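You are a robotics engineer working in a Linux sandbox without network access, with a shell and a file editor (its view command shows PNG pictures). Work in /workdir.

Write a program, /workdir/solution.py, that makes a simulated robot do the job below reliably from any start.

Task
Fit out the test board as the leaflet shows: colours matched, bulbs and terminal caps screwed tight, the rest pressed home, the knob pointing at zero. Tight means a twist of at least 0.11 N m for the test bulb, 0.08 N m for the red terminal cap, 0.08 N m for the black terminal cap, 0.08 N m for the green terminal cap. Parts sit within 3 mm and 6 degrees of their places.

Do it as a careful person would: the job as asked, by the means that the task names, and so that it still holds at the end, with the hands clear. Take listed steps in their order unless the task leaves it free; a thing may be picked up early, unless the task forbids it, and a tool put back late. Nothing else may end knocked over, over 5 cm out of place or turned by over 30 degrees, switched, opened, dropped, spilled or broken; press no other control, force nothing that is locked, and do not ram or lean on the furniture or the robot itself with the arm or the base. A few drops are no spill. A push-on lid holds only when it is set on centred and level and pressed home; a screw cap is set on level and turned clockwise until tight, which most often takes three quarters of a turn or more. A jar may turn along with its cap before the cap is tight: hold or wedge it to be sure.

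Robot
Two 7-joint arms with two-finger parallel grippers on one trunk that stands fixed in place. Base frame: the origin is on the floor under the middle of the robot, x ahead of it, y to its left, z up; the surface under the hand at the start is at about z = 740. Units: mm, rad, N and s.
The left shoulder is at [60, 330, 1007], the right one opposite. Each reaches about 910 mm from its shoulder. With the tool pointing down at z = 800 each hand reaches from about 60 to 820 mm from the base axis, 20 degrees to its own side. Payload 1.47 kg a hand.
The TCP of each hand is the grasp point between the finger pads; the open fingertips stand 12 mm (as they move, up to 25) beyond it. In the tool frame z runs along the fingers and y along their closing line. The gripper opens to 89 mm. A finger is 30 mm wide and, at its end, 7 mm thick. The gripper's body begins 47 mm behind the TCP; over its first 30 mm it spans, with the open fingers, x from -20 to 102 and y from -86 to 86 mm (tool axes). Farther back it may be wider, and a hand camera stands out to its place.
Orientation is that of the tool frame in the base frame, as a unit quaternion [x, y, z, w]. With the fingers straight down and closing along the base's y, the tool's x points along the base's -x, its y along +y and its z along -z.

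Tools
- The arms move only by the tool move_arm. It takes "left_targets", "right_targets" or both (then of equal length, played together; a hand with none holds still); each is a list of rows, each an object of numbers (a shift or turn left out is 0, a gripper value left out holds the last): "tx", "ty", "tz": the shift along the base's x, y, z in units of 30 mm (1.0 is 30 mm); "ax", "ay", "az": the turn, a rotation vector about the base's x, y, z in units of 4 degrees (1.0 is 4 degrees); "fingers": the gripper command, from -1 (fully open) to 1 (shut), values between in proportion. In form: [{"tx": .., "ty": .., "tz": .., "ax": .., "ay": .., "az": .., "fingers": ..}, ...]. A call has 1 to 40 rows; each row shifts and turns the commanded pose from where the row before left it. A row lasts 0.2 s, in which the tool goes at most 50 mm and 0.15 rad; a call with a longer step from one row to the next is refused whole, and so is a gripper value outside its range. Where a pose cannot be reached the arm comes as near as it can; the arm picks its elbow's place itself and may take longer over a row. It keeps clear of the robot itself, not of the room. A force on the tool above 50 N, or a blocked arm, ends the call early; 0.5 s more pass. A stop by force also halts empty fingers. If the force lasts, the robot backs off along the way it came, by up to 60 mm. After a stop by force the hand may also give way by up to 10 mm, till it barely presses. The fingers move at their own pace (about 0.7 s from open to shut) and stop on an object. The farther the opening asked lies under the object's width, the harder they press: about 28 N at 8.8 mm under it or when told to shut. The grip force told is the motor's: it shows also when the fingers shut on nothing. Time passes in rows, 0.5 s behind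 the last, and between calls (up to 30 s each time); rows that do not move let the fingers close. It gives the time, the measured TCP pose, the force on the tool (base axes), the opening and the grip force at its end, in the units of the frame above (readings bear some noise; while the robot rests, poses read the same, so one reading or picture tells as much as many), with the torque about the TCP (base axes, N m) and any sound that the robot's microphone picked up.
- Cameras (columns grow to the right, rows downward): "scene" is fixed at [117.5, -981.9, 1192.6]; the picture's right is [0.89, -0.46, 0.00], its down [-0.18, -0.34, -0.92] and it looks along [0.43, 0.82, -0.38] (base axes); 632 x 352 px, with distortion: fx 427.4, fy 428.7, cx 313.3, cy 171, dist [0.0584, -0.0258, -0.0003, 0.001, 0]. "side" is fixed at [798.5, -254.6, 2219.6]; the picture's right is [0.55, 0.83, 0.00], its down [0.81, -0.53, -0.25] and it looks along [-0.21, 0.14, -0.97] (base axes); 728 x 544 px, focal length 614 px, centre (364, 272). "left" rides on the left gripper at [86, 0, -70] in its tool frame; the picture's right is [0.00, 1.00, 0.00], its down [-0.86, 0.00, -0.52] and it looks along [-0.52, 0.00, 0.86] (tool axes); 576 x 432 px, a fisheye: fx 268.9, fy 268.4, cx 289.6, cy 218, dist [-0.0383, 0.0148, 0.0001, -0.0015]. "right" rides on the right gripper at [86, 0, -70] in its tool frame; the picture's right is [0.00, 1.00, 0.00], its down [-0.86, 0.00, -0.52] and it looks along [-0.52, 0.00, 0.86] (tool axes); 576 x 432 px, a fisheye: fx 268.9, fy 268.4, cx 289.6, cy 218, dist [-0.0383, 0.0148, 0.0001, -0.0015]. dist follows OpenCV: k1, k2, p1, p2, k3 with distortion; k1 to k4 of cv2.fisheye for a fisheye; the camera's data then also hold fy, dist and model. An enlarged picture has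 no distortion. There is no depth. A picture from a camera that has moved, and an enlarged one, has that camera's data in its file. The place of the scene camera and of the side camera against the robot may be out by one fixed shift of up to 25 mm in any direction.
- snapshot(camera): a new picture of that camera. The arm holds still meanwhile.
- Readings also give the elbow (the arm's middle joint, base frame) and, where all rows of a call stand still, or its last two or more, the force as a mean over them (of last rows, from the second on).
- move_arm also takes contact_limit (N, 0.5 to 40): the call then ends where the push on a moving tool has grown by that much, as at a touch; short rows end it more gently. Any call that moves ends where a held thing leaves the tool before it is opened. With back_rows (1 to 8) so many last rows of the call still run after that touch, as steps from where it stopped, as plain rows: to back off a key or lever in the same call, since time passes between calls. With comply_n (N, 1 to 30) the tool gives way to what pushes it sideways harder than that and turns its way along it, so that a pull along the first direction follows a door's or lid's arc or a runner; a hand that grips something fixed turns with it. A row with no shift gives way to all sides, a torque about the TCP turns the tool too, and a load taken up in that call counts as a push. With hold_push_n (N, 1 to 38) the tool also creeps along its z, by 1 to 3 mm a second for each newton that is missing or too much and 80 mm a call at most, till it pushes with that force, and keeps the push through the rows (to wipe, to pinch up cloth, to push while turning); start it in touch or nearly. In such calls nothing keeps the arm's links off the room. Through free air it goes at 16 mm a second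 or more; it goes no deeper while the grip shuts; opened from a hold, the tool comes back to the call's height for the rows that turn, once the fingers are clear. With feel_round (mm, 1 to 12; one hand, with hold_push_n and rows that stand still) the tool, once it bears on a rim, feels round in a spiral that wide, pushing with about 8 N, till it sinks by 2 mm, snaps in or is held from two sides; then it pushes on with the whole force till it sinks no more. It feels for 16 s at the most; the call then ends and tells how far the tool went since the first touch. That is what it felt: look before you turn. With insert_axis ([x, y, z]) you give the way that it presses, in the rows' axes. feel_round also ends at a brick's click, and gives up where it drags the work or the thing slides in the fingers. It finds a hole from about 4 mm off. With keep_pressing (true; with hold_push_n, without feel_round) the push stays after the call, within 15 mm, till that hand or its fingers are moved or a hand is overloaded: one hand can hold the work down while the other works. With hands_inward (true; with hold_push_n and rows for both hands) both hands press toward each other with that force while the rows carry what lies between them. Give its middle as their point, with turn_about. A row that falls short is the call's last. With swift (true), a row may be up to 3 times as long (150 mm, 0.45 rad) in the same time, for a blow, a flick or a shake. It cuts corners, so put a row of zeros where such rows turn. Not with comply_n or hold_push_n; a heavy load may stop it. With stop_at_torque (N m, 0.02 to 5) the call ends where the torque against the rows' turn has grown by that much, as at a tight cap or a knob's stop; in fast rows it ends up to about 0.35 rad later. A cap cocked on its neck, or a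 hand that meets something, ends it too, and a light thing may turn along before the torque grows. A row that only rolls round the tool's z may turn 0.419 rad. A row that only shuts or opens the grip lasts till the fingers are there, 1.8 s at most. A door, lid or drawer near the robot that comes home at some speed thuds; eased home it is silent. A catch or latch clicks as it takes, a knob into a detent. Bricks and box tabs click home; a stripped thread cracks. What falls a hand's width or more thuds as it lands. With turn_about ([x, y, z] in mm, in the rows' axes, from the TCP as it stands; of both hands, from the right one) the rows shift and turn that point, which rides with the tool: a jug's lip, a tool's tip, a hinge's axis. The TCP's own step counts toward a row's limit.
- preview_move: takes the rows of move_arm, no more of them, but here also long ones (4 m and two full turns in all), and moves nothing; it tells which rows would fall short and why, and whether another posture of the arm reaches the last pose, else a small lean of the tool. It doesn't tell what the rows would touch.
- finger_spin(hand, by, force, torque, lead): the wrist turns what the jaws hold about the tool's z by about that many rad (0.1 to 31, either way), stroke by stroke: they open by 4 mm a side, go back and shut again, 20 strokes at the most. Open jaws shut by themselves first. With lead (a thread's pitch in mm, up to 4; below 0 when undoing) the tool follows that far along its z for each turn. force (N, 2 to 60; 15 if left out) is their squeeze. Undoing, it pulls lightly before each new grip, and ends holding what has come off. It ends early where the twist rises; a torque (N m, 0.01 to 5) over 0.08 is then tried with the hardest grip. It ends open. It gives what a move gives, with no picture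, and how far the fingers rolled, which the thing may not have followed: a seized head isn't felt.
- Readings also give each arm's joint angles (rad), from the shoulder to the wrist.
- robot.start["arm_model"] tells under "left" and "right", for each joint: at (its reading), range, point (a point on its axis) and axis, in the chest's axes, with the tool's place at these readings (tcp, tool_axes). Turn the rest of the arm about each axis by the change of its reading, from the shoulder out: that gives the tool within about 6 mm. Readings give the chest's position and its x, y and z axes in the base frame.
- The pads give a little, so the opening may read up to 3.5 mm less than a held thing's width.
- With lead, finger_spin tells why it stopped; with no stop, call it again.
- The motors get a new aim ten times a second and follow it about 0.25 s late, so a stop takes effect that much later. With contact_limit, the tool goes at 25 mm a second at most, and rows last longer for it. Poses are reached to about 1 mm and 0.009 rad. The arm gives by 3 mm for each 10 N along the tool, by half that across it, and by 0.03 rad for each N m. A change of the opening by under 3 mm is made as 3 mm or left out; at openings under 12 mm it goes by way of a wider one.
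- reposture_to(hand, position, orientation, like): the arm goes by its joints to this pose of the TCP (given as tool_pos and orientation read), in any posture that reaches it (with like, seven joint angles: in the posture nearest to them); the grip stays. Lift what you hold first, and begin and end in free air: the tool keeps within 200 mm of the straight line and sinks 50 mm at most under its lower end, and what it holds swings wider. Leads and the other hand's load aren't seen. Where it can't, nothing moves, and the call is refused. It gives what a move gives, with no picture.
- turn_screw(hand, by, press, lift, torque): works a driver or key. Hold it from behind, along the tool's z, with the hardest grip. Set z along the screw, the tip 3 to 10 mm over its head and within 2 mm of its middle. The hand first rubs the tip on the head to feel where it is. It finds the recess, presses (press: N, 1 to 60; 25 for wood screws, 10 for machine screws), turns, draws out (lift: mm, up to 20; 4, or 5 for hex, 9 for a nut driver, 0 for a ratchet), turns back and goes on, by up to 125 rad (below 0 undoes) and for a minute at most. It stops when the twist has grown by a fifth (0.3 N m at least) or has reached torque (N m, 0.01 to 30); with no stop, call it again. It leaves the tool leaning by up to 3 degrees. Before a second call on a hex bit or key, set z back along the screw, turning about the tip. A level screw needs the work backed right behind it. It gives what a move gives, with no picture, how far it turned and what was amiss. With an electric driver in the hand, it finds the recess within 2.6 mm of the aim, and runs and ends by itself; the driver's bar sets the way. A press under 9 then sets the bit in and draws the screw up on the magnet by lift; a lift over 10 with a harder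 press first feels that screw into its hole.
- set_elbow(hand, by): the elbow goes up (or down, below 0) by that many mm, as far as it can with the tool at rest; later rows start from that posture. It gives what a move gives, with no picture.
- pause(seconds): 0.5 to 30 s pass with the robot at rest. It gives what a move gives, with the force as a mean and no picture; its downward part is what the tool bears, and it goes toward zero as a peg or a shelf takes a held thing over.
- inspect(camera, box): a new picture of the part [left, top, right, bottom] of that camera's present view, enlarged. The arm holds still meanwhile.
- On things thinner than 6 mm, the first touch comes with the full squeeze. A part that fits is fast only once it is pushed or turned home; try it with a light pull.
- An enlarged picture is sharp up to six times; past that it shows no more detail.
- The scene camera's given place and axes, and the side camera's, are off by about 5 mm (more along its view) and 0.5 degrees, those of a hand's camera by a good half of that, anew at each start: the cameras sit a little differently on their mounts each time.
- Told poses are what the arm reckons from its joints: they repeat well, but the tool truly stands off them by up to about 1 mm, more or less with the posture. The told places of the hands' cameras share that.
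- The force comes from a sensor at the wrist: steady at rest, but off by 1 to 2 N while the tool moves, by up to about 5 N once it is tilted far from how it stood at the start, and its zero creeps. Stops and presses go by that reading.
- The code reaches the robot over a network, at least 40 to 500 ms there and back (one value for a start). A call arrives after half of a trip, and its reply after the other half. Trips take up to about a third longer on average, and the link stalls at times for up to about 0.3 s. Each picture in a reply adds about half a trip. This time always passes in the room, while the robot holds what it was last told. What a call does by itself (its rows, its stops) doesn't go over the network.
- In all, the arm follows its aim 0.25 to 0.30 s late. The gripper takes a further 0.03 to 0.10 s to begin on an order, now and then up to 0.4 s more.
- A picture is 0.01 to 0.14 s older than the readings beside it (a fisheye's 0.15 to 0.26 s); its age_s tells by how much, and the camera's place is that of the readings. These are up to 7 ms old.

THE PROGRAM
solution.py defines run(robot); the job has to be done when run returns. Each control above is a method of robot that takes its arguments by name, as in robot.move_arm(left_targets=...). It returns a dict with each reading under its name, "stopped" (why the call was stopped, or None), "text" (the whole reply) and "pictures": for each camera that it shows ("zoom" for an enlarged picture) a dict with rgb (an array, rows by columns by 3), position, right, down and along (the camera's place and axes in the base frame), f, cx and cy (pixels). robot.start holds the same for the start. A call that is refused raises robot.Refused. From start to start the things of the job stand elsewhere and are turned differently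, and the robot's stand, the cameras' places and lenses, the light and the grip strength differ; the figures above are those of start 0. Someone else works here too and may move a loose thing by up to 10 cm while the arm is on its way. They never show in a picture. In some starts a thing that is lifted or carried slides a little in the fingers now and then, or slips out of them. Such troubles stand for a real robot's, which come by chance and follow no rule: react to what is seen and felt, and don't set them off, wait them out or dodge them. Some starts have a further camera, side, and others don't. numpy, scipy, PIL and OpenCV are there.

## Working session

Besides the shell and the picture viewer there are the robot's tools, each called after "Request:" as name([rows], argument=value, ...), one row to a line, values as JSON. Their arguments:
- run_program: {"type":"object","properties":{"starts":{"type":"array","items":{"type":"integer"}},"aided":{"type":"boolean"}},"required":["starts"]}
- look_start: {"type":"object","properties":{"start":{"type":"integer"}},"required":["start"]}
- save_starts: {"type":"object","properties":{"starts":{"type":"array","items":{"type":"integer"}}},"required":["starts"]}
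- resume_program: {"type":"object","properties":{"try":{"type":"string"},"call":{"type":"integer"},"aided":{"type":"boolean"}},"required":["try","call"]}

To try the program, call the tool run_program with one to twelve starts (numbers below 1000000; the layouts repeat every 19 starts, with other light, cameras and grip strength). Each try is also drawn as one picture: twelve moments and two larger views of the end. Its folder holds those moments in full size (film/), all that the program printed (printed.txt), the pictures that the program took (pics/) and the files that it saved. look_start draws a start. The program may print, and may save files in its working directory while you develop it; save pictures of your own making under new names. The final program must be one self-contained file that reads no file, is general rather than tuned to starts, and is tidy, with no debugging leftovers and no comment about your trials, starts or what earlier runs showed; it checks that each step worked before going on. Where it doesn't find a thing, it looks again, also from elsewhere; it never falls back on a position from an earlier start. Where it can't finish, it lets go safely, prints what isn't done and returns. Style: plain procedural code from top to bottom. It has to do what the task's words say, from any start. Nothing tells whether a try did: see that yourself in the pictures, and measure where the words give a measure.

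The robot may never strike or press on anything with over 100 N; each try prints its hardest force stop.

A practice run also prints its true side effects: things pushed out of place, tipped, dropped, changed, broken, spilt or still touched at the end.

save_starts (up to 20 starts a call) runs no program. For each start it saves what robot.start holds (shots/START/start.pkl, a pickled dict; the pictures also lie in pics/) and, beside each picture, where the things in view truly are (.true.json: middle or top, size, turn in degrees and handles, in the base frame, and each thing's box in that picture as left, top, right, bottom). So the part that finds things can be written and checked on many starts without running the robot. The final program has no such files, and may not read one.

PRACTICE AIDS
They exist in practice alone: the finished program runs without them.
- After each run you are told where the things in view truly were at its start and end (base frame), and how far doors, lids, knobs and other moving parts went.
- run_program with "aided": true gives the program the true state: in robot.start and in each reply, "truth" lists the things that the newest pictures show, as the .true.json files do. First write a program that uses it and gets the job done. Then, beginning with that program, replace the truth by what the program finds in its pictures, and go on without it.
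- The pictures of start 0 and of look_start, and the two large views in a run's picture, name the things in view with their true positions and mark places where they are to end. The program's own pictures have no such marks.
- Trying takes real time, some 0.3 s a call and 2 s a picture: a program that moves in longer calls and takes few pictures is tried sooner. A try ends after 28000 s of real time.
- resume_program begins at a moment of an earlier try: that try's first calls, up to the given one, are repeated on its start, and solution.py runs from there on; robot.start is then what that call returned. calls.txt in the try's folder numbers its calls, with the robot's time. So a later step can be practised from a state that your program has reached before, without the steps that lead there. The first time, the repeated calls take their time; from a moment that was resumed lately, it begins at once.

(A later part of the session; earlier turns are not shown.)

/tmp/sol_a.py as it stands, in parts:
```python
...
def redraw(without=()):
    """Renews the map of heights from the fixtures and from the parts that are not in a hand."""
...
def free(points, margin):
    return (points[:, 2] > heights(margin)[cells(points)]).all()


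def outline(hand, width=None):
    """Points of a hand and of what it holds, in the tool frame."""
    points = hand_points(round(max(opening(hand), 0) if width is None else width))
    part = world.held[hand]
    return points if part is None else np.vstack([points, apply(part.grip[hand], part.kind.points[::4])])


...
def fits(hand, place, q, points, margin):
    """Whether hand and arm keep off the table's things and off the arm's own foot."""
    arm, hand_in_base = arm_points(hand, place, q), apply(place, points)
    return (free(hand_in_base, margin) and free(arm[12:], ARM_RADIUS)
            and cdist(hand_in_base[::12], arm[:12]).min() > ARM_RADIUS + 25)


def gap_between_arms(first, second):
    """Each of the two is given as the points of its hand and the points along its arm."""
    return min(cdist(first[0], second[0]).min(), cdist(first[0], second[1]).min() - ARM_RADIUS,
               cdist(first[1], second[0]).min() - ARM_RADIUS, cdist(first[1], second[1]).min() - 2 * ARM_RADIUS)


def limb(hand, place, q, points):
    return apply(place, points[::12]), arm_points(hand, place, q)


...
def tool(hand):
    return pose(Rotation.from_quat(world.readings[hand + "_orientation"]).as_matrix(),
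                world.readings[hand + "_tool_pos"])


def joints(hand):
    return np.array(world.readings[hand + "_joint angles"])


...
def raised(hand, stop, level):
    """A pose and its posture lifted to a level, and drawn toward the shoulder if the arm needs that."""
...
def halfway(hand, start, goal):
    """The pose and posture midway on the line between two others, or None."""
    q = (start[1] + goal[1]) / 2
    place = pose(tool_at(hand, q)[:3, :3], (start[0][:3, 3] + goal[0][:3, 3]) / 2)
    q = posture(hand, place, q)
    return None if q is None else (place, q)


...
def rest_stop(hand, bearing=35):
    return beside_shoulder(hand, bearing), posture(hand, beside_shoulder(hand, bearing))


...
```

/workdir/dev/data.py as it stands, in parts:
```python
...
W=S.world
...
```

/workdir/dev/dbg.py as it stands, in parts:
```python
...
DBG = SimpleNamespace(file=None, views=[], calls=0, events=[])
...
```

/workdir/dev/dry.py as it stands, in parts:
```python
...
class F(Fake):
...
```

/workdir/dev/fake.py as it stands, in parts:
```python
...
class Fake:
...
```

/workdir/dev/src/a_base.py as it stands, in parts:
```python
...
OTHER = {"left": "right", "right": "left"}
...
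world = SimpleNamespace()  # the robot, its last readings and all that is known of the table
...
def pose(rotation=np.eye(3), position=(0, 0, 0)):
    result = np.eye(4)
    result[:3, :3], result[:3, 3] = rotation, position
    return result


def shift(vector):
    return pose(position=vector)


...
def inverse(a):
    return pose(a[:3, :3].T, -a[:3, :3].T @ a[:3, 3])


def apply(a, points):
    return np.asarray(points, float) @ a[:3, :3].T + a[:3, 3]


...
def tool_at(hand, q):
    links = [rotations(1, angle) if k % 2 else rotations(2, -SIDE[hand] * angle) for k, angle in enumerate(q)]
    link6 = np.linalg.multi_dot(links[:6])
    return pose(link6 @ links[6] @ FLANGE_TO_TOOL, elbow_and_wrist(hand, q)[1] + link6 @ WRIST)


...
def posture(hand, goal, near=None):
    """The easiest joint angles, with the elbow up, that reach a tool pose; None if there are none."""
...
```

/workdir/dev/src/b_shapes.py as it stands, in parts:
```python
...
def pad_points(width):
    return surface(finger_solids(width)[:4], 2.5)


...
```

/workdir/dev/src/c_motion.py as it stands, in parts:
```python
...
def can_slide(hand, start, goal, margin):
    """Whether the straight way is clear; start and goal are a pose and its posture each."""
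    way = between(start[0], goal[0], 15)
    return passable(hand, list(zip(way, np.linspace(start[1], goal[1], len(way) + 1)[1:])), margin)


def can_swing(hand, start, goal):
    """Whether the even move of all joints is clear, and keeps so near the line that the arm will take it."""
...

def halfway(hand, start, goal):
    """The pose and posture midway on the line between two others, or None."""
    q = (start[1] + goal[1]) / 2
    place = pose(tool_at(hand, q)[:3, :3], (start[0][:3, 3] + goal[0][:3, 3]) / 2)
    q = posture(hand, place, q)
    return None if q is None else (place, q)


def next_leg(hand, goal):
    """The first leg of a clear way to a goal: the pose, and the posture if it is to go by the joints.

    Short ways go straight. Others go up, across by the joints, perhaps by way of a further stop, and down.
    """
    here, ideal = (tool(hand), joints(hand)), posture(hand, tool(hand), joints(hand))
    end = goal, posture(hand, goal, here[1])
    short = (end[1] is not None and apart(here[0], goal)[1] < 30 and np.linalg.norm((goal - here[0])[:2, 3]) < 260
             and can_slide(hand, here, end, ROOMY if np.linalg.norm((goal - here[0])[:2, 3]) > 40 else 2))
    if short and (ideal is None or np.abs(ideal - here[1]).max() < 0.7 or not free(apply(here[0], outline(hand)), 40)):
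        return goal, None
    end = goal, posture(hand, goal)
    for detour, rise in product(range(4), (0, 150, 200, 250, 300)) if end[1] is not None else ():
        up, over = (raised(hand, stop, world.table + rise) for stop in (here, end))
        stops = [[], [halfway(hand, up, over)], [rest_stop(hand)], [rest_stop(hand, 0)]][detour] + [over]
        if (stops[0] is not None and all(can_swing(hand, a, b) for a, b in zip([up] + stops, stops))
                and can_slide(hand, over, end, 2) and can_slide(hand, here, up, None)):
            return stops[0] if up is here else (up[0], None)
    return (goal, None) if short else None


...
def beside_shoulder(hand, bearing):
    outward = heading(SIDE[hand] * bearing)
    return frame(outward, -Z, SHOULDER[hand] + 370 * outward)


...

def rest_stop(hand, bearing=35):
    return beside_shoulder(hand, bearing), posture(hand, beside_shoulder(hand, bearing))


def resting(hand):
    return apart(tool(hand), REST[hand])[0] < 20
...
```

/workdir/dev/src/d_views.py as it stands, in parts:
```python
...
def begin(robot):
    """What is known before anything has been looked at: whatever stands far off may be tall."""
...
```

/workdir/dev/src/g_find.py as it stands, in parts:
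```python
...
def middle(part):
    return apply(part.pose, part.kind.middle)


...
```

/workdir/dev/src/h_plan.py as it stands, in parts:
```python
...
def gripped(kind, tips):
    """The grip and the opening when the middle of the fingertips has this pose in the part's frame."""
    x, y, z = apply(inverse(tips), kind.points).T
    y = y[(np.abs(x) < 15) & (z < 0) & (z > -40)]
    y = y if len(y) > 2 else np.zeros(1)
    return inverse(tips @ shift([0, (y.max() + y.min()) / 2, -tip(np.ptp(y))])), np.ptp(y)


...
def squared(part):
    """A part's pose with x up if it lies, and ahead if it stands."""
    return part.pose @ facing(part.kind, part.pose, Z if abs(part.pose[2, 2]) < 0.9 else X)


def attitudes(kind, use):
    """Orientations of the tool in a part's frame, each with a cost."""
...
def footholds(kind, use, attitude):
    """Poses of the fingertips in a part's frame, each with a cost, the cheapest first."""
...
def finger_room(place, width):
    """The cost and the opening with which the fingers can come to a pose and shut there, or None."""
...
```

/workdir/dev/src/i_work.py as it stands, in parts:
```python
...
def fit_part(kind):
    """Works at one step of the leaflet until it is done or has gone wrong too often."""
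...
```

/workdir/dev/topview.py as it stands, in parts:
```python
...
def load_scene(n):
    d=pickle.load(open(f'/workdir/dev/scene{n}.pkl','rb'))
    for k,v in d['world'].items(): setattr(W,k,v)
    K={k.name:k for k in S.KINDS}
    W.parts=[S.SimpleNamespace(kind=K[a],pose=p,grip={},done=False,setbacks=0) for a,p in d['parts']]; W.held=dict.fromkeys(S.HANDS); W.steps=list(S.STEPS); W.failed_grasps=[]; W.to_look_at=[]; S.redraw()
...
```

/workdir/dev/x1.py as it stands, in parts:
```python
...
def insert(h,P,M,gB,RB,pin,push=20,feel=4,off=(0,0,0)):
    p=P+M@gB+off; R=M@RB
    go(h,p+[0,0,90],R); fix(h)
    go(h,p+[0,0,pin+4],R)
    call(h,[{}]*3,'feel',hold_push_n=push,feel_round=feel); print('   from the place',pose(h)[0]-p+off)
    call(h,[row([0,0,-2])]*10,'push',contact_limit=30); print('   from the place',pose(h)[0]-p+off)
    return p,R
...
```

```bash
cd /workdir && cat dev/src/g_find.py; cat dev/dbg.py dev/lg.sh dev/dry.py dev/dryall.sh dev/build.py; wc -l dev/fake.py
```

```text
# ---------------------------------------------------------------- finding the loose parts

PATCH_STEP = 1.25


def cast_onto(view, points, level):
    """Where points appear on a level plane as seen from a view's camera."""
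    camera = eye(view)[:3, 3]
    rays = points - camera
    return camera[:2] + rays[:, :2] * (camera[2] - level) / np.maximum(-rays[:, 2:], 15)


def shows(view, point, radius):
    """Whether a view takes in all that lies within a radius of a point."""
    pixels = project(view, point + radius * np.array([X, Y, -X, -Y]))
    return bool(((pixels > 0) & (pixels < view.rgb.shape[1::-1])).all())


def evidence(view, spot, reach, known):
    """The colours round a spot, seen from above, and where they tell nothing: off the table and at known bodies."""
    half = int((reach + 95) / PATCH_STEP)
    corner, shape = spot[:2] - half * PATCH_STEP, (2 * half + 1,) * 2
    rgb = overhead(view, view.rgb, corner, shape, PATCH_STEP, spot[2])
    usable = paint(np.zeros(shape, np.uint8), (cast_onto(view, world.table_top, spot[2]) - corner)[:, ::-1] / PATCH_STEP, 1)
    fingers = [apply(place, body.points) for place, width in view.hands.values() for body in finger_solids(width)]
    for body in world.clutter + fingers + [apply(part.pose, part.kind.corners) for part in known]:
        paint(usable, (cast_onto(view, body, spot[2]) - corner)[:, ::-1] / PATCH_STEP, 0)
    usable = np.float32(cv2.erode(usable, np.ones((3, 3))) * np.isfinite(rgb[..., 0]))
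    tone = tones(view, np.nan_to_num(rgb))
    return SimpleNamespace(view=view, corner=corner, level=spot[2], usable=usable,
                           colour=lru_cache(None)(lambda colour: np.float32(likeness(tone, colour) * usable)))


def match(kind, place, patches_seen, reach):
    """Slides a part's silhouettes over the patches. Gives the best pose, its score in square mm of
    matching colour, that score's share of the area in view, and the share of the area that is in view."""
    count = int(reach / PATCH_STEP)
    score, layers = np.zeros((2 * count + 1,) * 2, np.float32), []
    for patch in patches_seen:
        outlines = [(cast_onto(patch.view, apply(place, body.points), patch.level) - patch.corner) / PATCH_STEP
                    for body in kind.solids]
        low = np.maximum(np.vstack(outlines).min(0).astype(int), count)
        high = np.minimum(np.vstack(outlines).max(0).astype(int) + 2, len(patch.usable) - count)
        if (high - low).min() < 2:
            continue
        masks = {body.colour: np.zeros(high - low, np.float32) for body in kind.solids}
        for body, points in zip(kind.solids, outlines):
            paint(masks[body.colour], (points - low)[:, ::-1], 1)
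        window = np.s_[low[0] - count:high[0] + count, low[1] - count:high[1] + count]
        for colour, mask in masks.items():
            colours = patch.colour(colour)[window]
            if colour != kind.colour:
                mask, colours = mask * (1 - masks[kind.colour]), np.maximum(colours, -0.3)
            score += cv2.matchTemplate(colours, mask, cv2.TM_CCORR)
            layers.append((patch.usable[window], mask))
    i, j = np.unravel_index(score.argmax(), score.shape)
    in_view = sum((usable[i:i + len(mask), j:j + mask.shape[1]] * mask).sum() for usable, mask in layers)
    return SimpleNamespace(kind=kind, pose=shift(PATCH_STEP * np.array([i - count, j - count, 0])) @ place,
                           score=score.max() * PATCH_STEP ** 2 / len(patches_seen), share=score.max() / (in_view + 1),
                           in_view=in_view / (sum(mask.sum() for _, mask in layers) + 1))


def middle(part):
    return apply(part.pose, part.kind.middle)


def laid(kind, attitude, spot, level):
    """The pose of a part in this attitude, with its middle over a spot and its lowest point at a level."""
    lowest = apply(attitude, kind.corners)[:, 2].min()
    return shift([*(spot[:2] - apply(attitude, kind.middle)[:2]), level - lowest]) @ attitude


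def resting_poses(kind, spot):
    """The ways in which a part may stand or lie at a spot."""
    at_rack = min([-cv2.pointPolygonTest(np.float32(rack[::2, :2]), spot[:2].tolist(), True) for rack in world.racks] + [99])
    levels = [0] * bool(at_rack > -25) + [RACK_HEIGHT] * bool(at_rack < 10)
    ways = []
    if kind.family in ("knob", "lens", "cap"):
        ways += [(np.eye(4), level) for level in levels]
    else:
        rolls = (0, 90) if kind.family == "capacitor" else (0,)
        ways += [(turn(Z, yaw) @ turn(Y, kind.lying) @ turn(Z, roll), level)
                 for yaw, roll, level in product(range(0, 360, 15), rolls, levels)]
        if at_rack < 15:
            yaws = (0,) if kind.family in ("bulb", "capacitor") else range(0, 180, 15)
            ways += [(turn(Z, yaw), 4.5 if kind is BULB else RACK_HEIGHT + kind.bottom) for yaw in yaws]
    return [laid(kind, attitude, spot, world.table + level) for attitude, level in ways]


def level_axes(part):
    """Axes through a part's middle: z up, x along the part if it lies."""
    return frame(part.pose[:3, 2] if abs(part.pose[2, 2]) < 0.9 else part.pose[:3, 0], Z, middle(part))


def settle(part, views, spread=(2, 2, 0.3, 0.5, 0.5, 6)):
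    """A part's pose fitted to the views, and how well it fits."""
    kind, sights, axes = part.kind, [(view, np.eye(4)) for view in views], level_axes(part)
    place, fit = refine(kind, part.pose, sights, axes, spread)
    if kind.family == "capacitor":
        return refine(kind, find_pins(kind, place, views), sights, axes, (0.5, 0.5, 0.2, 0.5, 0.5, 1))
    return place, fit


def check_leaning(part, views):
    """Takes a part as leaning on something if that fits the views clearly better."""
    if len(views) > 1 and not part.kind.small:
        place, fit = settle(part, views, (3, 3, 4, 8, 10, 4))
        tilt = np.degrees(np.linalg.norm(place[:3, 2] - part.pose[:3, 2] if part.kind.round else twist(part.pose, place)))
        log("    leaning", part.kind.name, part.fit, fit, float(tilt), place[:3, 3] - part.pose[:3, 3])  #DBG
        if fit > part.fit + (0.08 if tilt > 3 else 0.25):
            part.pose, part.fit = place, fit


def views_of(views, spot, radius, most=3):
    """The views that show a spot most nearly from above."""
    showing = [view for view in views if shows(view, spot, radius)] or [view for view in views if shows(view, spot, 0)]
    return sorted(showing, key=lambda view: -unit(eye(view)[:3, 3] - spot)[2])[:most]


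def matches(kinds, views, spot, reach, known):
    """Kinds and poses whose silhouettes match the colours round a spot, those that explain most first."""
    patches_seen, found = [evidence(view, spot, reach, known) for view in views_of(views, spot, 30)], []
    for kind in kinds if patches_seen else ():
        rough = sorted((match(kind, place, patches_seen, reach) for place in resting_poses(kind, spot)), key=lambda f: -f.score)
        found += [match(kind, f.pose, patches_seen, 5) for f in rough[:16]]
    return sorted((f for f in found if f.share > 0.35 and f.in_view > 0.35 and f.score > 90
                   and all(np.linalg.norm(middle(f) - middle(part)) > 15 for part in known)), key=lambda f: -f.score)


def explanations(kinds, views, spot, reach, known):
    """What the largest thing round a spot may be, as kinds with poses, the likeliest first."""
    found = matches(kinds, views, spot, reach, known)
    if found:
        found = matches(kinds, views, np.r_[middle(found[0])[:2], spot[2]], found[0].kind.radius, known)
    distinct = []
    for f in found:
        if (f.score > 0.65 * found[0].score and np.linalg.norm((middle(f) - middle(found[0]))[:2]) < found[0].kind.radius
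                and not any(f.kind is g.kind and f.pose[:3, 2] @ g.pose[:3, 2] > 0.85 for g in distinct)):
            distinct.append(f)
    for f in distinct[:5]:
        f.pose, f.fit = settle(f, views_of(views, middle(f), f.kind.radius))
        f.merit = f.fit * np.sqrt(f.score / found[0].score)
        log("    maybe", f.kind.name, middle(f), "axis", f.pose[:3, 2], "score", float(f.score), float(f.share), float(f.in_view), "fit", f.fit, "merit", float(f.merit))  #DBG
    return sorted(distinct[:5], key=lambda f: -f.merit)


def spots_of(views, colour):
    """Where the views show a colour on the open table: spots, each with how far the colour reaches round it."""
    open_table = footprint(world.table_top) & (world.fixtures < world.table + RACK_HEIGHT + 1)
    images = [likeness(tones(view, view.rgb), colour) for view in views]
    mask = np.any([mosaic(views, images, world.table + level) > 0.2 for level in (10, 30, 55)], axis=0)
    for patch in patches(opened(~opened(~mask, 3) & open_table, 4), 90):
        tiles = np.maximum(np.ceil(np.ptp(patch, axis=0) / 80), 1)
        tile_of = np.minimum((patch - patch.min(0)) // (np.ptp(patch, axis=0) / tiles + 0.01), tiles - 1) @ [100, 1]
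        for points in (patch[tile_of == tile] for tile in np.unique(tile_of)):
            yield np.r_[(points.min(0) + points.max(0)) / 2, world.table + 12], np.ptp(points, axis=0).max() / 2 + 4


def detect(views, kinds, known):
    """The parts of these kinds, each kind as often as it is listed, that the views show besides the known ones."""
    things, chosen = [], []
    for colour in sorted({kind.colour for kind in kinds}):
        alike = [kind for kind in KINDS if kind.colour == colour and any(kind is k for k in kinds)]
        for spot, reach in spots_of(views, colour):
            for _ in range(3):
                thing = explanations(alike, views, spot, reach, known + [thing[0] for thing in things])
                for part in thing[:1]:
                    check_leaning(part, views_of(views, middle(part), part.kind.radius))
                if not thing or thing[0].fit < 0.45:
                    break
                things.append(thing)
    worth, best = np.zeros((len(things), len(kinds))), {}
    for (row, thing), (column, kind) in product(enumerate(things), enumerate(kinds)):
        best[row, column] = next((part for part in thing if part.kind is kind and part.fit > 0.45), None)
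        if best[row, column] is not None:
            worth[row, column] = best[row, column].merit * np.sqrt(max(part.share for part in thing))
    for part in filter(None, (best[pair] for pair in zip(*linear_sum_assignment(-worth)))):
        if part.kind is KNOB:
            part.pose = aim_pointer(part.pose, views_of(views, middle(part), KNOB.radius)[0])
        chosen.append(SimpleNamespace(kind=part.kind, pose=part.pose, fit=part.fit, grip={}, done=False, setbacks=0))
        log("  found", part.kind.name, middle(part), "axis", part.pose[:3, 2], "share", float(part.share), "fit", part.fit)  #DBG
    return chosen


import pickle, traceback, time, os
np.set_printoptions(precision=2, suppress=True, linewidth=200)
DBG = SimpleNamespace(file=None, views=[], calls=0, events=[])


def log(*words):
    if DBG.file is None:
        DBG.file = open("log.txt" if os.path.basename(os.getcwd()) != "workdir" else "/tmp/log.txt", "w", buffering=1)
    t = getattr(world, "readings", {}).get("time", 0)
    print(f"[{DBG.calls} {t:.0f}]", *[f"{w:.2f}" if isinstance(w, float) else w for w in words], file=DBG.file)


def record(name, arguments, reply):
    DBG.calls += 1
    extra = " | ".join(l for l in reply["text"].split("\n") if not l.startswith(("left_", "right_", "chest", "time", "left joints", "right joints", "stops so far")))
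    if name != "inspect" and (extra.strip() or name not in ("move_arm", "reposture_to") or len(arguments) > 1 and name == "move_arm"):
        hand = arguments.get("hand") or ("left" if "left_targets" in arguments else "right")
        log("   >", name, hand, {k: v for k, v in arguments.items() if "targets" not in k and k not in ("hand", "like", "position", "orientation", "insert_axis")}, tool(hand)[:3, 3], "F", reply.get(hand + "_ft_force"),
            "w", opening(hand), extra.replace("; the commanded pose now lies on the row's line, as far along as the tool got", "")[:260])


def record_view(view):
    view.call = DBG.calls
    view.number = len(DBG.views)
    DBG.views.append(SimpleNamespace(**{k: v for k, v in vars(view).items() if k != "rgb"}))


def event(name, **data):
    with open("events.pkl" if os.path.basename(os.getcwd()) != "workdir" else "/tmp/events.pkl", "ab") as f:
        pickle.dump(dict(name=name, call=DBG.calls, **data), f)


job = run


def run(robot):
    try:
        job(robot)
    except Exception:
        log(traceback.format_exc())
        print(traceback.format_exc()[-600:])
    pickle.dump(dict(views=DBG.views, mount=world.mount, mount_error=world.mount_error), open("views.pkl", "wb"))
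    print("cpu", round(time.process_time()))
#!/bin/bash
grep -vE "swing|maybe|leaning|found|stock|true_up" $1/log.txt | sed -e 's/stopped in row [0-9]* ([a-z]* hand): //; s/the force on the tool changed by as much as was asked/TOUCH/; s/; the commanded pose is now the measured one//; s/it sank and bears again, or is held from two sides/SANK/; s/the [a-z]* tool went since the first touch/went/; s/> move_arm//; s/.contact_limit.: /cl/; s/.hold_push_n.: /push/; s/.feel_round.: /feel/; s/stops so far: [0-9]*, the hardest at [0-9]* N//; s/  */ /g' | cut -c1-200
"""dry run of the whole job on saved scenes with a kinematic robot and perfect perception"""
import sys; sys.path.insert(0,'/workdir/dev')
from topview import *
from fake import Fake
import time
class F(Fake):
    verbose=False
    def move_arm(s,**k):
        r=super().move_arm(**k); r['text']=''
        if 'feel_round' in k:
            h=[h for h in S.HANDS if h+'_targets' in k][0]; s.put(h,S.shift(-(W.held[h].kind.entry+2)*S.Z)@s.pose(h)); r['text']='heard: snap'
        elif 'hold_push_n' in k: r['text']=''
        return r
    def finger_spin(s,hand,**k): s.r=dict(s.r,text='rose to the torque'); s.n+=1; return s.r
def shuts_on(h,w): W.robot.r[h+'_width']=w; W.readings=W.robot.r; return True
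S.shuts_on=shuts_on
S.refine=lambda kind,place,*a:(place,1.0)
S.aim_pointer=lambda p,v:p
S.press_home=S.screw_tight=S.turn_to_zero=lambda *a:True; S.find_pins=lambda k,p,v:p
def sink(h,goal,*a): S.nudge(h,goal+2.5*S.Z-S.tool(h)[:3,3]); W.sounds=["snap"]
S.sink=sink
S.event=lambda *a,**k:None
for n in map(int,sys.argv[1:]):
    S.DBG.file=open(f'/tmp/dry{n}.txt','w',buffering=1)
    robot=F(n); S.begin(robot); load_scene(n); t=time.time(); truth_parts=list(W.parts)
    def stock(v):
        for p in truth_parts:
            if not any(p is q for q in W.parts) and p.pose is not None: W.parts.append(p)
        S.redraw()
    S.take_stock=stock
    for p in W.parts: p.fit=1.0
    bad=[]
    while W.steps:
        if not S.fit_part(W.steps[0][0]): bad.append(W.steps[0][0].name)
        W.steps.pop(0)
    for h in S.HANDS: S.rest(h)
    print(n,'calls',robot.n,'time',round(robot.r['time']),'cpu',round(time.time()-t),bad,flush=True)
cd /workdir; export OMP_NUM_THREADS=1
python3 dev/dry.py 0 2 4 6 8 10 12 14 16 18 > /tmp/d1.txt 2>&1 &
python3 dev/dry.py 1 3 5 7 9 11 13 15 17 > /tmp/d2.txt 2>&1
wait; cat /tmp/d1.txt /tmp/d2.txt | uniq -c | cut -c1-160
import sys,glob,re
final='final' in sys.argv
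s=''.join(open(f).read() for f in sorted(glob.glob('/workdir/dev/src/*.py')))
if final: s=''.join(l for l in s.splitlines(True) if '#DBG' not in l)
else:
    for a in sys.argv[1:]: s+='\n\n'+open(a).read()
    s+=open('/workdir/dev/dbg.py').read()
open('/workdir/solution.py','w').write(s)
compile(s,'solution.py','exec'); print(len(s.splitlines()),'lines')
37 dev/fake.py
```

```bash
cd /workdir && cat dev/fake.py dev/topview.py && grep -vE "swing|maybe|leaning|found|stock" /tmp/dry10.txt | head -60 | cut -c1-220
```

```text
"""kinematic stand-in robot for dry runs"""
import pickle,numpy as np,sys
sys.path.insert(0,'/workdir')
import solution as S
from scipy.spatial.transform import Rotation
class Fake:
    class Refused(Exception): pass
    def __init__(s,n):
        s.start=pickle.load(open(f'/workdir/shots/{n}/start.pkl','rb')); s.r={k:v for k,v in s.start.items() if k!='pictures'}; s.r['text']=''; s.r['stopped']=None; s.n=0
    def pose(s,h): return S.pose(Rotation.from_quat(s.r[h+'_orientation']).as_matrix(),s.r[h+'_tool_pos'])
    def put(s,h,T):
        q=S.posture(h,T,np.array(s.r[h+'_joint angles']))
        if q is None: print('fake: unreachable',h,T[:3,3]); return
        s.r[h+'_tool_pos']=T[:3,3].copy(); s.r[h+'_orientation']=Rotation.from_matrix(T[:3,:3]).as_quat(); s.r[h+'_joint angles']=q
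    def move_arm(s,**k):
        s.r=dict(s.r); s.n+=1
        for h in S.HANDS:
            for row in k.get(h+'_targets',[]):
                d=np.array([row.get(a,0) for a in('tx','ty','tz')])*30; w=np.radians([4*row.get(a,0) for a in('ax','ay','az')])
                assert np.linalg.norm(d)<=50 and np.linalg.norm(w)<=.15,(d,w)
                T=s.pose(h)
                if d.any() or w.any(): s.put(h,S.pose(Rotation.from_rotvec(w).as_matrix()@T[:3,:3],T[:3,3]+d))
                if 'fingers' in row: s.r[h+'_width']=(1-row['fingers'])*44.5
                s.r['time']+=.2
        s.r['time']+=.8
        return s.r
    def reposture_to(s,hand,position,orientation,like):
        s.r=dict(s.r); s.n+=1; s.r[hand+'_tool_pos']=np.array(position); s.r[hand+'_orientation']=np.array(orientation); s.r[hand+'_joint angles']=np.array(like); s.r['time']+=3.5
        return s.r
    def set_elbow(s,hand,by): s.r=dict(s.r); s.put(hand,s.pose(hand)); return s.r
    def inspect(s,camera,box):
        c=s.pose(camera)@S.world.mount[camera]
        if s.verbose: print(camera,box,c[:3,3].round(),s.pose(camera)[:3,2].round(2),round(s.r['time']))
        return dict(s.r,pictures={'zoom':dict(rgb=None,f=500,cx=288,cy=288,position=c[:3,3],right=c[:3,0],along=c[:3,2])})
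    verbose=True
if __name__=='__main__':
    S.run(Fake(int(sys.argv[1]))); print(open('/tmp/log.txt').read())
import sys; sys.path.insert(0,'/workdir/dev')
from data import *
RUN={n:(f'runs/013_start{n}' if n in(4,8) or n>9 else f'runs/012_start{n}') for n in range(19)}
def load_scene(n):
    d=pickle.load(open(f'/workdir/dev/scene{n}.pkl','rb'))
    for k,v in d['world'].items(): setattr(W,k,v)
    K={k.name:k for k in S.KINDS}
    W.parts=[S.SimpleNamespace(kind=K[a],pose=p,grip={},done=False,setbacks=0) for a,p in d['parts']]; W.held=dict.fromkeys(S.HANDS); W.steps=list(S.STEPS); W.failed_grasps=[]; W.to_look_at=[]; S.redraw()
def top(n,step=1.3):
    V=views(RUN[n])[:24]; load_scene(n); corner=np.array([190.,-680]); shape=(int(760/step),int(1360/step))
    best=np.full(shape,1e9); im=np.zeros(shape+(3,),np.uint8); g=np.moveaxis(np.indices(shape),0,-1)*step+corner
    for v in V:
        a=S.overhead(v,v.rgb,corner,shape,step,748); d=np.linalg.norm(g-S.eye(v)[:2,3],axis=-1); d[~np.isfinite(a[...,0])]=1e9
        m=d<best; im[m]=a[m]; best[m]=d[m]
    for p in W.parts:
        c=(S.middle(p)[:2]-corner)/step; cv2.circle(im,(int(c[1]),int(c[0])),int(p.kind.radius/step+3),(0,255,255),1)
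    return im[::-1,::-1]
if __name__=='__main__':
    mont([top(int(n)) for n in sys.argv[1:]],2,'/workdir/pics/a.png')
[2216 0] PICK fuse right side [ 571.55 -286.33  752.71] cost 11.28 z [-0.04  0.21 -0.98] w 54.00 72.00
[2219 4]   hover fuse fit 1.00 1.00 moved [0. 0. 0.] [0. 0. 0.]
[2220 9]    > move_arm right {'contact_limit': 5} [ 570.91 -277.44  768.06] F [0.0, 0.0, 0.0] w 72.00 
[2221 11] PASS fuse right side
[2226 19]   grip fuse right 2 fit 1.00 foot moved [0. 0. 0.] turned [0. 0. 0.] 
[2227 24]    > move_arm left {'contact_limit': 5} [430.    24.94 939.94] F [0.0, 0.0, 0.0] w 60.00 
[2231 27]   grip fuse left 2 fit 1.00 foot moved [0. 0. 0.] turned [0. 0. 0.] 
[2231 27] SET fuse left [ 497.29 -145.08  790.11] cost 0.15
[2234 34]   grip fuse left 1 fit 1.00 foot moved [0. 0. 0.] turned [0. 0. 0.] 
[2235 38]    > move_arm left {'contact_limit': 5} [ 497.29 -145.08  840.39] F [0.0, 0.0, 0.0] w 42.00 
[2235 38]   over [ 0.  0. 15.]
[2240 43]   seated fuse 1.00 [0. 0. 0.] [0. 0. 0.]
[2240 43] PICK fuse right side [ 601.21 -135.92  752.06] cost 18.73 z [-0.14 -0.03 -0.99] w 54.00 72.00
[2244 54]   hover fuse fit 1.00 1.00 moved [0. 0. 0.] [0. 0. 0.]
[2245 58]    > move_arm right {'contact_limit': 5} [ 591.8  -137.88  768.69] F [0.0, 0.0, 0.0] w 74.00 
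[2246 60] PASS fuse right side
[2252 73]   grip fuse right 2 fit 1.00 foot moved [0. 0. 0.] turned [0. 0. 0.] 
[2253 78]    > move_arm left {'contact_limit': 5} [430.    25.89 940.89] F [0.0, 0.0, 0.0] w 60.00 
[2257 81]   grip fuse left 2 fit 1.00 foot moved [0. 0. 0.] turned [0. 0. 0.] 
[2257 81] SET fuse left [ 497.33 -200.08  790.11] cost 0.64
[2257 81] SETBACK there is no clear way for the right hand
[2257 81] SET fuse left [ 497.33 -200.08  790.11] cost 0.64
[2257 81] SETBACK there is no clear way for the right hand
[2257 81] SET fuse left [ 497.33 -200.08  790.11] cost 0.64
[2257 81] SETBACK there is no clear way for the right hand
[2257 81] PASS fuse left axial
[2261 84]   grip fuse left 2 fit 1.00 foot moved [0. 0. 0.] turned [0. 0. 0.] 
[2262 89]    > move_arm right {'contact_limit': 5} [430.   -16.74 923.25] F [0.0, 0.0, 0.0] w 74.00 
[2266 93]   grip fuse right 2 fit 1.00 foot moved [0. 0. 0.] turned [0. 0. 0.] 
[2267 93]   grip fuse right 1 fit 1.00 foot moved [0. 0. 0.] turned [0. 0. 0.] 
[2267 93] PUT fuse right [254.85 -50.94 753.8 ] z [ 0.15 -0.27 -0.95]
[2271 103]   grip fuse right 1 fit 1.00 foot moved [0. 0. 0.] turned [0. 0. 0.] 
[2272 107]    > move_arm right {'contact_limit': 4} [254.98 -51.15 770.46] F [0.0, 0.0, 0.0] w 54.00 
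[2274 111] PICK fuse left side [252.   -46.   751.95] cost 11.88 z [ 0.15 -0.27 -0.95] w 54.00 72.00
[2278 119]   hover fuse fit 1.00 1.00 moved [0. 0. 0.] [0. 0. 0.]
[2279 123]    > move_arm left {'contact_limit': 5} [255.69 -52.39 768.08] F [0.0, 0.0, 0.0] w 72.00 
[2280 125] PASS fuse left side
[2285 133]   grip fuse left 2 fit 1.00 foot moved [0. 0. 0.] turned [0. 0. 0.] 
[2286 139]    > move_arm right {'contact_limit': 5} [430.   -24.94 939.94] F [0.0, 0.0, 0.0] w 60.00 
[2290 142]   grip fuse right 2 fit 1.00 foot moved [0. 0. 0.] turned [0. 0. 0.] 
[2290 142] SET fuse right [ 497.33 -200.08  790.11] cost 0.26
[2292 145]   grip fuse right 1 fit 1.00 foot moved [0. 0. 0.] turned [0. 0. 0.] 
[2293 149]    > move_arm right {'contact_limit': 5} [ 497.33 -200.08  840.39] F [0.0, 0.0, 0.0] w 42.00 
[2293 149]   over [ 0.  0. 15.]
[2298 154]   seated fuse 1.00 [0. 0. 0.] [0. 0. 0.]
[2298 154] PICK bulb left axial [509.86 324.84 782.45] cost 0.06 z [-0.  0. -1.] w 45.27 63.27
[2301 158]   hover bulb fit 1.00 1.00 moved [0. 0. 0.] [0. 0. 0.]
[2302 163]    > move_arm left {'contact_limit': 5} [509.93 324.75 812.55] F [0.0, 0.0, 0.0] w 63.27 
[2303 165] SET bulb left [499.13  84.92 778.61] cost 0.01
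[2305 168]   grip bulb left 1 fit 1.00 foot moved [0. 0. 0.] turned [0. 0. 0.] 
[2306 171]    > move_arm left {'contact_limit': 5} [499.1   84.86 870.  ] F [0.0, 0.0, 0.0] w 45.27 
[2306 171]   over [ 0.  0. 24.]
[2312 178]   seated bulb 1.00 [0. 0. 0.] [0. 0. 0.]
[2312 178] PICK bulb left carry [589.99 153.39 759.91] cost 19.62 z [ 0.02 -0.01 -1.  ] w 45.27 63.27
[2316 184]   hover bulb fit 1.00 1.00 moved [0. 0. 0.] [0. 0. 0.]
[2317 188]    > move_arm left {'contact_limit': 5} [576.08 158.23 777.07] F [0.0, 0.0, 0.0] w 63.27 
[2319 190]   grip bulb left 1 fit 1.00 foot moved [0. 0. 0.] turned [0. 0. 0.] 
[2319 190] PUT bulb left [602.   -26.6  752.91] z [ 0.   -0.02 -1.  ]
[2321 194]   grip bulb left 1 fit 1.00 foot moved [0. 0. 0.] turned [0. 0. 0.] 
[2322 198]    > move_arm left {'contact_limit': 4} [601.93  24.69 775.21] F [0.0, 0.0, 0.0] w 45.27 
```

```bash
cd /workdir && cat > dev/dbg_leg.py <<'E'
import sys; sys.argv=[sys.argv[0]]+sys.argv[1:]
src=open('/workdir/dev/dry.py').read().split('for n in map')[0]; exec(src)
import numpy as np
orig=S.travel
def travel(hand,goal,width=None):
    try: return orig(hand,goal,width)
    except S.Setback as e:
        print('FAIL',hand,e); 
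        here=(S.tool(hand),S.joints(hand)); end=goal,S.posture(hand,goal)
        print(here[0][:3,3],here[1],end[0][:3,3],end[1])
        for rise in (0,150,200,250,300):
            up,over=(S.raised(hand,s,W.table+rise) for s in (here,end))
            for name,stops in (('direct',[]),('half',[S.halfway(hand,up,over)]),('r0',[S.rest_stop(hand,0)])):
              stops=stops+[over]
              if stops[0] is None: print(rise,name,'none'); continue
              for a,b in zip([up]+stops,stops):
                count = int((np.abs(b[1] - a[1]) * [700, 700, 700, 600, 300, 300, 130]).max() / 20) + 3
                way = [(S.tool_at(hand, q), q) for q in np.linspace(a[1], b[1], count)]
                track = np.array([place[:3, 3] for place, _ in way])
                pts=S.outline(hand); o=S.OTHER[hand]; still=S.limb(o,S.tool(o),S.joints(o),S.outline(o))
                print(rise,name,'dev',round(np.linalg.norm(track - np.linspace(track[0], track[-1], count), axis=1).max()),'sink',round(track[[0, -1], 2].min()-track[:, 2].min()),'fits',all(S.fits(hand,p,q,pts,12) for p,q in way),'gap',[round(S.gap_between_arms(S.limb(hand,p,q,pts),still)) for p,q in way[::4]])
        raise SystemExit
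S.travel=travel
n=int(sys.argv[1]); S.DBG.file=open('/tmp/x.txt','w')
robot=F(n); S.begin(robot); load_scene(n)
for p in W.parts: p.fit=1.0
while W.steps:
    S.fit_part(W.steps[0][0]); W.steps.pop(0)
E
OMP_NUM_THREADS=1 python3 dev/dbg_leg.py 10
```

```text
FAIL right there is no clear way for the right hand
[430.   -72.29 958.41] [ 0.29  0.34 -0.26  2.11 -1.9  -1.15 -2.35] [ 363.09 -542.22 1007.  ] [-0.61 -0.36  0.    2.28  0.    1.22 -0.  ]
0 direct dev 299 sink 0 fits True gap [56, 88, 161, 251, 306, 360, 401, 407, 407, 407]
0 half dev 101 sink 0 fits True gap [56, 77, 76, 71, 74, 81, 89, 100, 111, 127, 149, 177, 192, 199]
0 half dev 225 sink 0 fits True gap [202, 187, 233, 297, 347, 396, 407, 407, 407]
0 r0 dev 248 sink 0 fits True gap [56, 60, 96, 166, 183, 206, 248, 268, 273, 249]
0 r0 dev 17 sink 0 fits True gap [242, 281, 321, 360, 400, 407]
150 direct dev 299 sink 0 fits True gap [56, 88, 161, 251, 306, 360, 401, 407, 407, 407]
150 half dev 101 sink 0 fits True gap [56, 77, 76, 71, 74, 81, 89, 100, 111, 127, 149, 177, 192, 199]
150 half dev 225 sink 0 fits True gap [202, 187, 233, 297, 347, 396, 407, 407, 407]
150 r0 dev 248 sink 0 fits True gap [56, 60, 96, 166, 183, 206, 248, 268, 273, 249]
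150 r0 dev 17 sink 0 fits True gap [242, 281, 321, 360, 400, 407]
200 direct dev 299 sink 0 fits True gap [56, 88, 161, 251, 306, 360, 401, 407, 407, 407]
200 half dev 101 sink 0 fits True gap [56, 77, 76, 71, 74, 81, 89, 100, 111, 127, 149, 177, 192, 199]
200 half dev 225 sink 0 fits True gap [202, 187, 233, 297, 347, 396, 407, 407, 407]
200 r0 dev 248 sink 0 fits True gap [56, 60, 96, 166, 183, 206, 248, 268, 273, 249]
200 r0 dev 17 sink 0 fits True gap [242, 281, 321, 360, 400, 407]
250 direct dev 304 sink 0 fits True gap [74, 91, 157, 250, 300, 359, 401, 407, 407, 407]
250 half dev 88 sink 0 fits True gap [74, 72, 69, 69, 76, 83, 92, 103, 114, 129, 152, 181, 194, 202]
250 half dev 223 sink 0 fits True gap [205, 190, 244, 307, 358, 404, 407, 407]
250 r0 dev 253 sink 0 fits True gap [74, 65, 93, 155, 173, 204, 250, 269, 273, 249]
250 r0 dev 17 sink 0 fits True gap [242, 281, 321, 360, 400, 407]
300 direct dev 325 sink 0 fits True gap [60, 70, 161, 234, 291, 355, 405, 407, 407, 407, 407]
300 half dev 97 sink 0 fits True gap [60, 64, 76, 92, 105, 115, 122, 128, 132, 139, 152, 175, 184, 193]
300 half dev 235 sink 0 fits True gap [200, 195, 252, 313, 361, 403, 407, 407, 407]
300 r0 dev 266 sink 0 fits True gap [60, 41, 108, 140, 169, 208, 255, 275, 279, 255]
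300 r0 dev 17 sink 0 fits True gap [242, 281, 321, 361, 401, 407]
```

```bash
cd /workdir && python3 - <<'E'
import re
p='dev/src/c_motion.py'; s=open(p).read()
old=s[s.index('def halfway('):s.index('def next_leg(')]
new='''def detours(hand, start, goal):
    """Yields lists of stops between two others: none, one midway on the line or by the joints, one by the shoulder."""
    yield []
    q = (start[1] + goal[1]) / 2
    on_line = pose(tool_at(hand, q)[:3, :3], (start[0][:3, 3] + goal[0][:3, 3]) / 2)
    for place, near in ((on_line, q), (beside_shoulder(hand, 35), None), (beside_shoulder(hand, 0), None)):
        if posture(hand, place, near) is not None:
            yield [(place, posture(hand, place, near))]
    yield [(tool_at(hand, q), q)]


'''
s=s.replace(old,new)
old=s[s.index('    for detour, rise in product('):s.index('    return (goal, None) if short else None')]
new='''    ways = []
    for rise in (0, 150, 200, 250, 300) if end[1] is not None else ():
        up, over = (raised(hand, stop, world.table + rise) for stop in (here, end))
        ways += [(number, rise, up, stops + [over]) for number, stops in enumerate(detours(hand, up, over))]
    for _, _, up, stops in sorted(ways, key=lambda way: way[:2]):
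        if (all(can_swing(hand, a, b) for a, b in zip([up] + stops, stops))
                and can_slide(hand, stops[-1], end, 2) and can_slide(hand, here, up, None)):
            return stops[0] if up is here else (up[0], None)
'''
s=s.replace(old,new)
s=s.replace('''def rest_stop(hand, bearing=35):
    return beside_shoulder(hand, bearing), posture(hand, beside_shoulder(hand, bearing))


''','')
open(p,'w').write(s)
E
grep -n rest_stop dev/src/*.py; python3 dev/build.py; grep -vE "swing|maybe|leaning|found|stock" /tmp/dry12.txt | grep -n -B12 -A6 -m1 SETBACK | cut -c1-200; grep -vE "swing|maybe|leaning|found|stock" /tmp/dry9.txt | grep -n -B3 -A6 -m1 SETBACK | cut -c1-200
```

```text
1946 lines
158-[2890 591] SET link right [516.41 137.23 788.04] cost 0.16
159-[2893 598]   grip link right 1 fit 1.00 foot moved [0. 0. 0.] turned [0. 0. 0.] 
160-[2894 601]    > move_arm right {'contact_limit': 5} [516.41 137.23 839.36] F [0.0, 0.0, 0.0] w 29.00 
161-[2894 601]   over [ 0.  0. 15.]
162-[2899 606]   seated link 1.00 [0. 0. 0.] [0. 0. 0.]
163-[2899 606] PICK link left carry [871.38 305.76 745.6 ] cost 40.77 z [ 0.46 -0.58 -0.67] w 29.00 47.00
164-[2901 610]   hover link fit 1.00 1.00 moved [0. 0. 0.] [0. 0. 0.]
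165-[2902 615]    > move_arm left {'contact_limit': 5} [869.83 307.71 768.75] F [0.0, 0.0, 0.0] w 49.00 
166-[2904 617]   grip link left 1 fit 1.00 foot moved [0. 0. 0.] turned [0. 0. 0.] 
167-[2904 617] PUT link left [401.   178.   745.64] z [ 0.74 -0.   -0.67]
168-[2910 632]   grip link left 1 fit 1.00 foot moved [0. 0. 0.] turned [0. 0. 0.] 
169-[2911 636]    > move_arm left {'contact_limit': 4} [403.48 178.   805.12] F [0.0, 0.0, 0.0] w 29.00 
170:[2912 638] SETBACK something is in the way of the link
171-[2913 638]   grip link left 1 fit 1.00 foot moved [0. 0. 0.] turned [0. 0. 0.] 
172-[2913 638] PUT link left [401.   178.   745.64] z [ 0.74 -0.   -0.67]
173-[2915 640]   grip link left 1 fit 1.00 foot moved [0. 0. 0.] turned [0. 0. 0.] 
174-[2916 644]    > move_arm left {'contact_limit': 4} [403.48 178.   805.12] F [0.0, 0.0, 0.0] w 29.00 
175-[2917 646] SETBACK something is in the way of the link
176-[2918 646]   grip link left 1 fit 1.00 foot moved [0. 0. 0.] turned [0. 0. 0.] 
10-[1785 38]    > move_arm right {'contact_limit': 5} [ 697.25 -194.5   840.53] F [0.0, 0.0, 0.0] w 42.00 
11-[1785 38]   over [ 0.  0. 15.]
12-[1790 43]   seated fuse 1.00 [0. 0. 0.] [0. 0. 0.]
13:[1790 43] SETBACK the fuse cannot be reached
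14-[1797 52] SETBACK the fuse cannot be reached
15-[1803 57] SETBACK the fuse cannot be reached
16-[1809 63] SETBACK the fuse cannot be reached
17-[1815 69] SETBACK the fuse cannot be reached
18-[1821 75] SETBACK the fuse cannot be reached
19-[1827 81] SETBACK the fuse cannot be reached
```

```bash
cd /workdir && python3 dev/topview.py 9 12 && echo ok
```

```text
ok
```

View /workdir/pics/a.png

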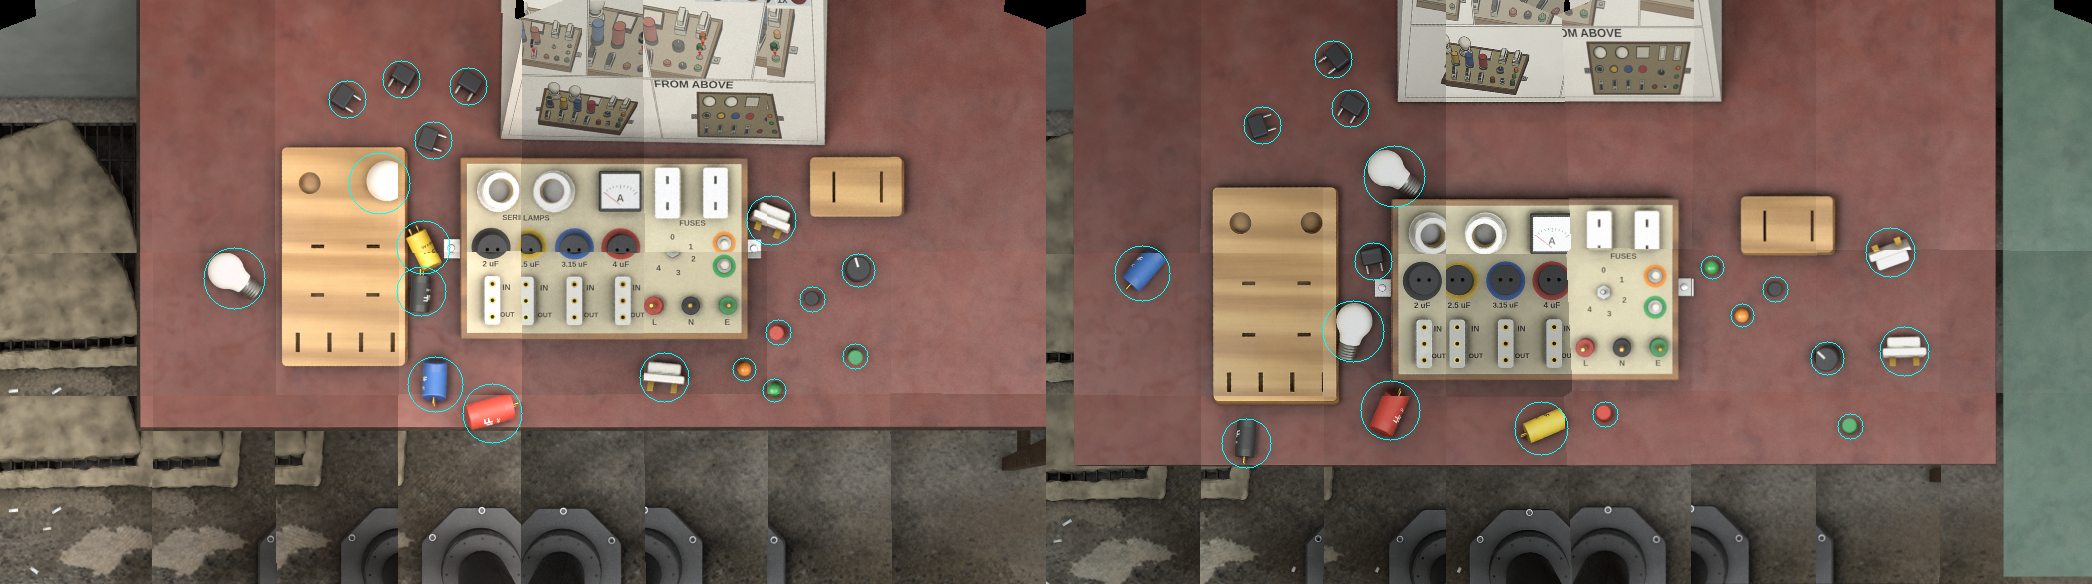

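```bash
cd /workdir && cat > /tmp/t.py <<'E'
import sys; sys.path.insert(0,'/workdir/dev')
from topview import *
from fake import Fake
robot=Fake(9); S.begin(robot); load_scene(9)
f=[p for p in W.parts if p.kind is S.FUSE]; f.sort(key=lambda p:-p.pose[0,3]); p=f[0]
print(p.pose, W.board[:3,3])
S.redraw([p])
own=S.squared(p)
for use in ('side','carry'):
  for cost,att in S.attitudes(p.kind,use):
    _,closing,along=(own@att)[2,:3]
    tilt,skew=np.degrees(np.arccos(np.clip(-along,-1,1))),np.degrees(np.arcsin(min(abs(closing),1)))
    if tilt<62 and skew<36:
        res=[]
        for extra,tips in S.footholds(p.kind,use,att):
            if S.apply(own @ tips, [15 * S.X, -15 * S.X])[:, 2].min() > W.table + 1.2:
                g,w=S.gripped(p.kind,tips); pl=own@S.inverse(g)
                shut=S.apply(pl,S.pad_points(round(w)))-1.2*S.Z
                res.append((int(S.free(shut,0)), None if w<8 else S.finger_room(pl,w)))
        ok=[r for r in res if r[1]]
        print(use,round(tilt),round(skew),(own@att)[:3,0].round(2),len(res),sum(r[0] for r in res),len(ok),[S.posture(h,S.pose((own@att)[:3,:3],S.middle(p))@S.shift(-25*S.Z)) is not None for h in S.HANDS])
E
OMP_NUM_THREADS=1 python3 /tmp/t.py
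```

```text
[[  -0.29    0.35    0.89  656.78]
 [   0.11    0.94   -0.34 -320.81]
 [  -0.95   -0.     -0.31  754.08]
 [   0.      0.      0.      1.  ]] [ 625.18 -104.55  772.25]
side 18 0 [-0.89  0.34  0.31] 4 0 0 [False, True]
side 8 0 [-0.93  0.35  0.14] 4 0 0 [False, True]
side 28 0 [-0.83  0.31  0.47] 3 0 0 [False, False]
carry 18 0 [-0.89  0.34  0.31] 14 0 0 [False, True]
carry 30 0 [-0.81  0.31  0.5 ] 8 0 0 [False, False]
carry 42 0 [-0.7   0.26  0.67] 7 0 0 [False, False]
carry 54 0 [-0.55  0.21  0.81] 7 0 0 [False, False]
carry 54 0 [-0.55  0.21 -0.81] 7 0 0 [False, True]
carry 42 0 [-0.69  0.26 -0.67] 7 0 0 [False, True]
carry 30 0 [-0.81  0.3  -0.5 ] 8 0 0 [False, True]
carry 18 0 [-0.89  0.33 -0.31] 14 0 0 [False, True]
carry 6 0 [-0.93  0.35 -0.11] 18 0 0 [False, True]
carry 6 0 [-0.93  0.35  0.1 ] 19 0 0 [False, True]
carry 54 0 [ 0.55 -0.21 -0.81] 7 0 0 [False, False]
carry 42 0 [ 0.7  -0.26 -0.67] 7 0 0 [False, False]
carry 30 0 [ 0.81 -0.31 -0.5 ] 8 0 0 [False, False]
carry 18 0 [ 0.89 -0.34 -0.31] 14 0 0 [False, True]
carry 6 0 [ 0.93 -0.35 -0.1 ] 19 0 0 [False, True]
carry 6 0 [ 0.93 -0.35  0.11] 18 0 0 [False, True]
carry 18 0 [ 0.89 -0.33  0.31] 14 0 0 [False, True]
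carry 30 0 [ 0.81 -0.3   0.5 ] 8 0 0 [False, True]
carry 42 0 [ 0.69 -0.26  0.67] 7 0 0 [False, True]
carry 54 0 [ 0.55 -0.21  0.81] 7 0 0 [False, True]
carry 18 18 [-0.35 -0.94  0.  ] 20 5 0 [False, True]
carry 18 18 [ 0.35  0.94 -0.  ] 20 5 0 [False, True]
carry 21 18 [-0.4  -0.89 -0.2 ] 16 0 0 [False, True]
carry 21 18 [0.4  0.89 0.2 ] 16 0 0 [False, True]
carry 30 18 [-0.44 -0.81 -0.39] 11 0 0 [False, True]
carry 30 18 [0.44 0.81 0.39] 11 0 0 [False, True]
carry 40 18 [-0.45 -0.69 -0.56] 8 0 0 [False, True]
carry 40 18 [0.45 0.69 0.56] 8 0 0 [False, True]
carry 50 18 [-0.45 -0.55 -0.71] 7 0 0 [False, True]
carry 50 18 [0.45 0.55 0.71] 7 0 0 [False, True]
carry 62 18 [-0.42 -0.37 -0.82] 8 0 0 [False, True]
carry 62 18 [0.42 0.37 0.82] 8 0 0 [False, True]
carry 62 18 [ 0.07 -0.56  0.82] 8 0 0 [False, False]
carry 62 18 [-0.07  0.56 -0.82] 8 0 0 [False, False]
carry 50 18 [-0.02 -0.71  0.71] 7 0 0 [False, False]
carry 50 18 [ 0.02  0.71 -0.71] 7 0 0 [False, False]
carry 40 18 [-0.12 -0.82  0.56] 8 0 0 [False, False]
carry 40 18 [ 0.12  0.82 -0.56] 8 0 0 [False, False]
carry 30 18 [-0.21 -0.9   0.39] 11 0 0 [False, False]
carry 30 18 [ 0.21  0.9  -0.39] 11 0 0 [False, False]
carry 21 18 [-0.28 -0.94  0.2 ] 16 0 0 [False, True]
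carry 21 18 [ 0.28  0.94 -0.2 ] 16 0 0 [False, True]
```

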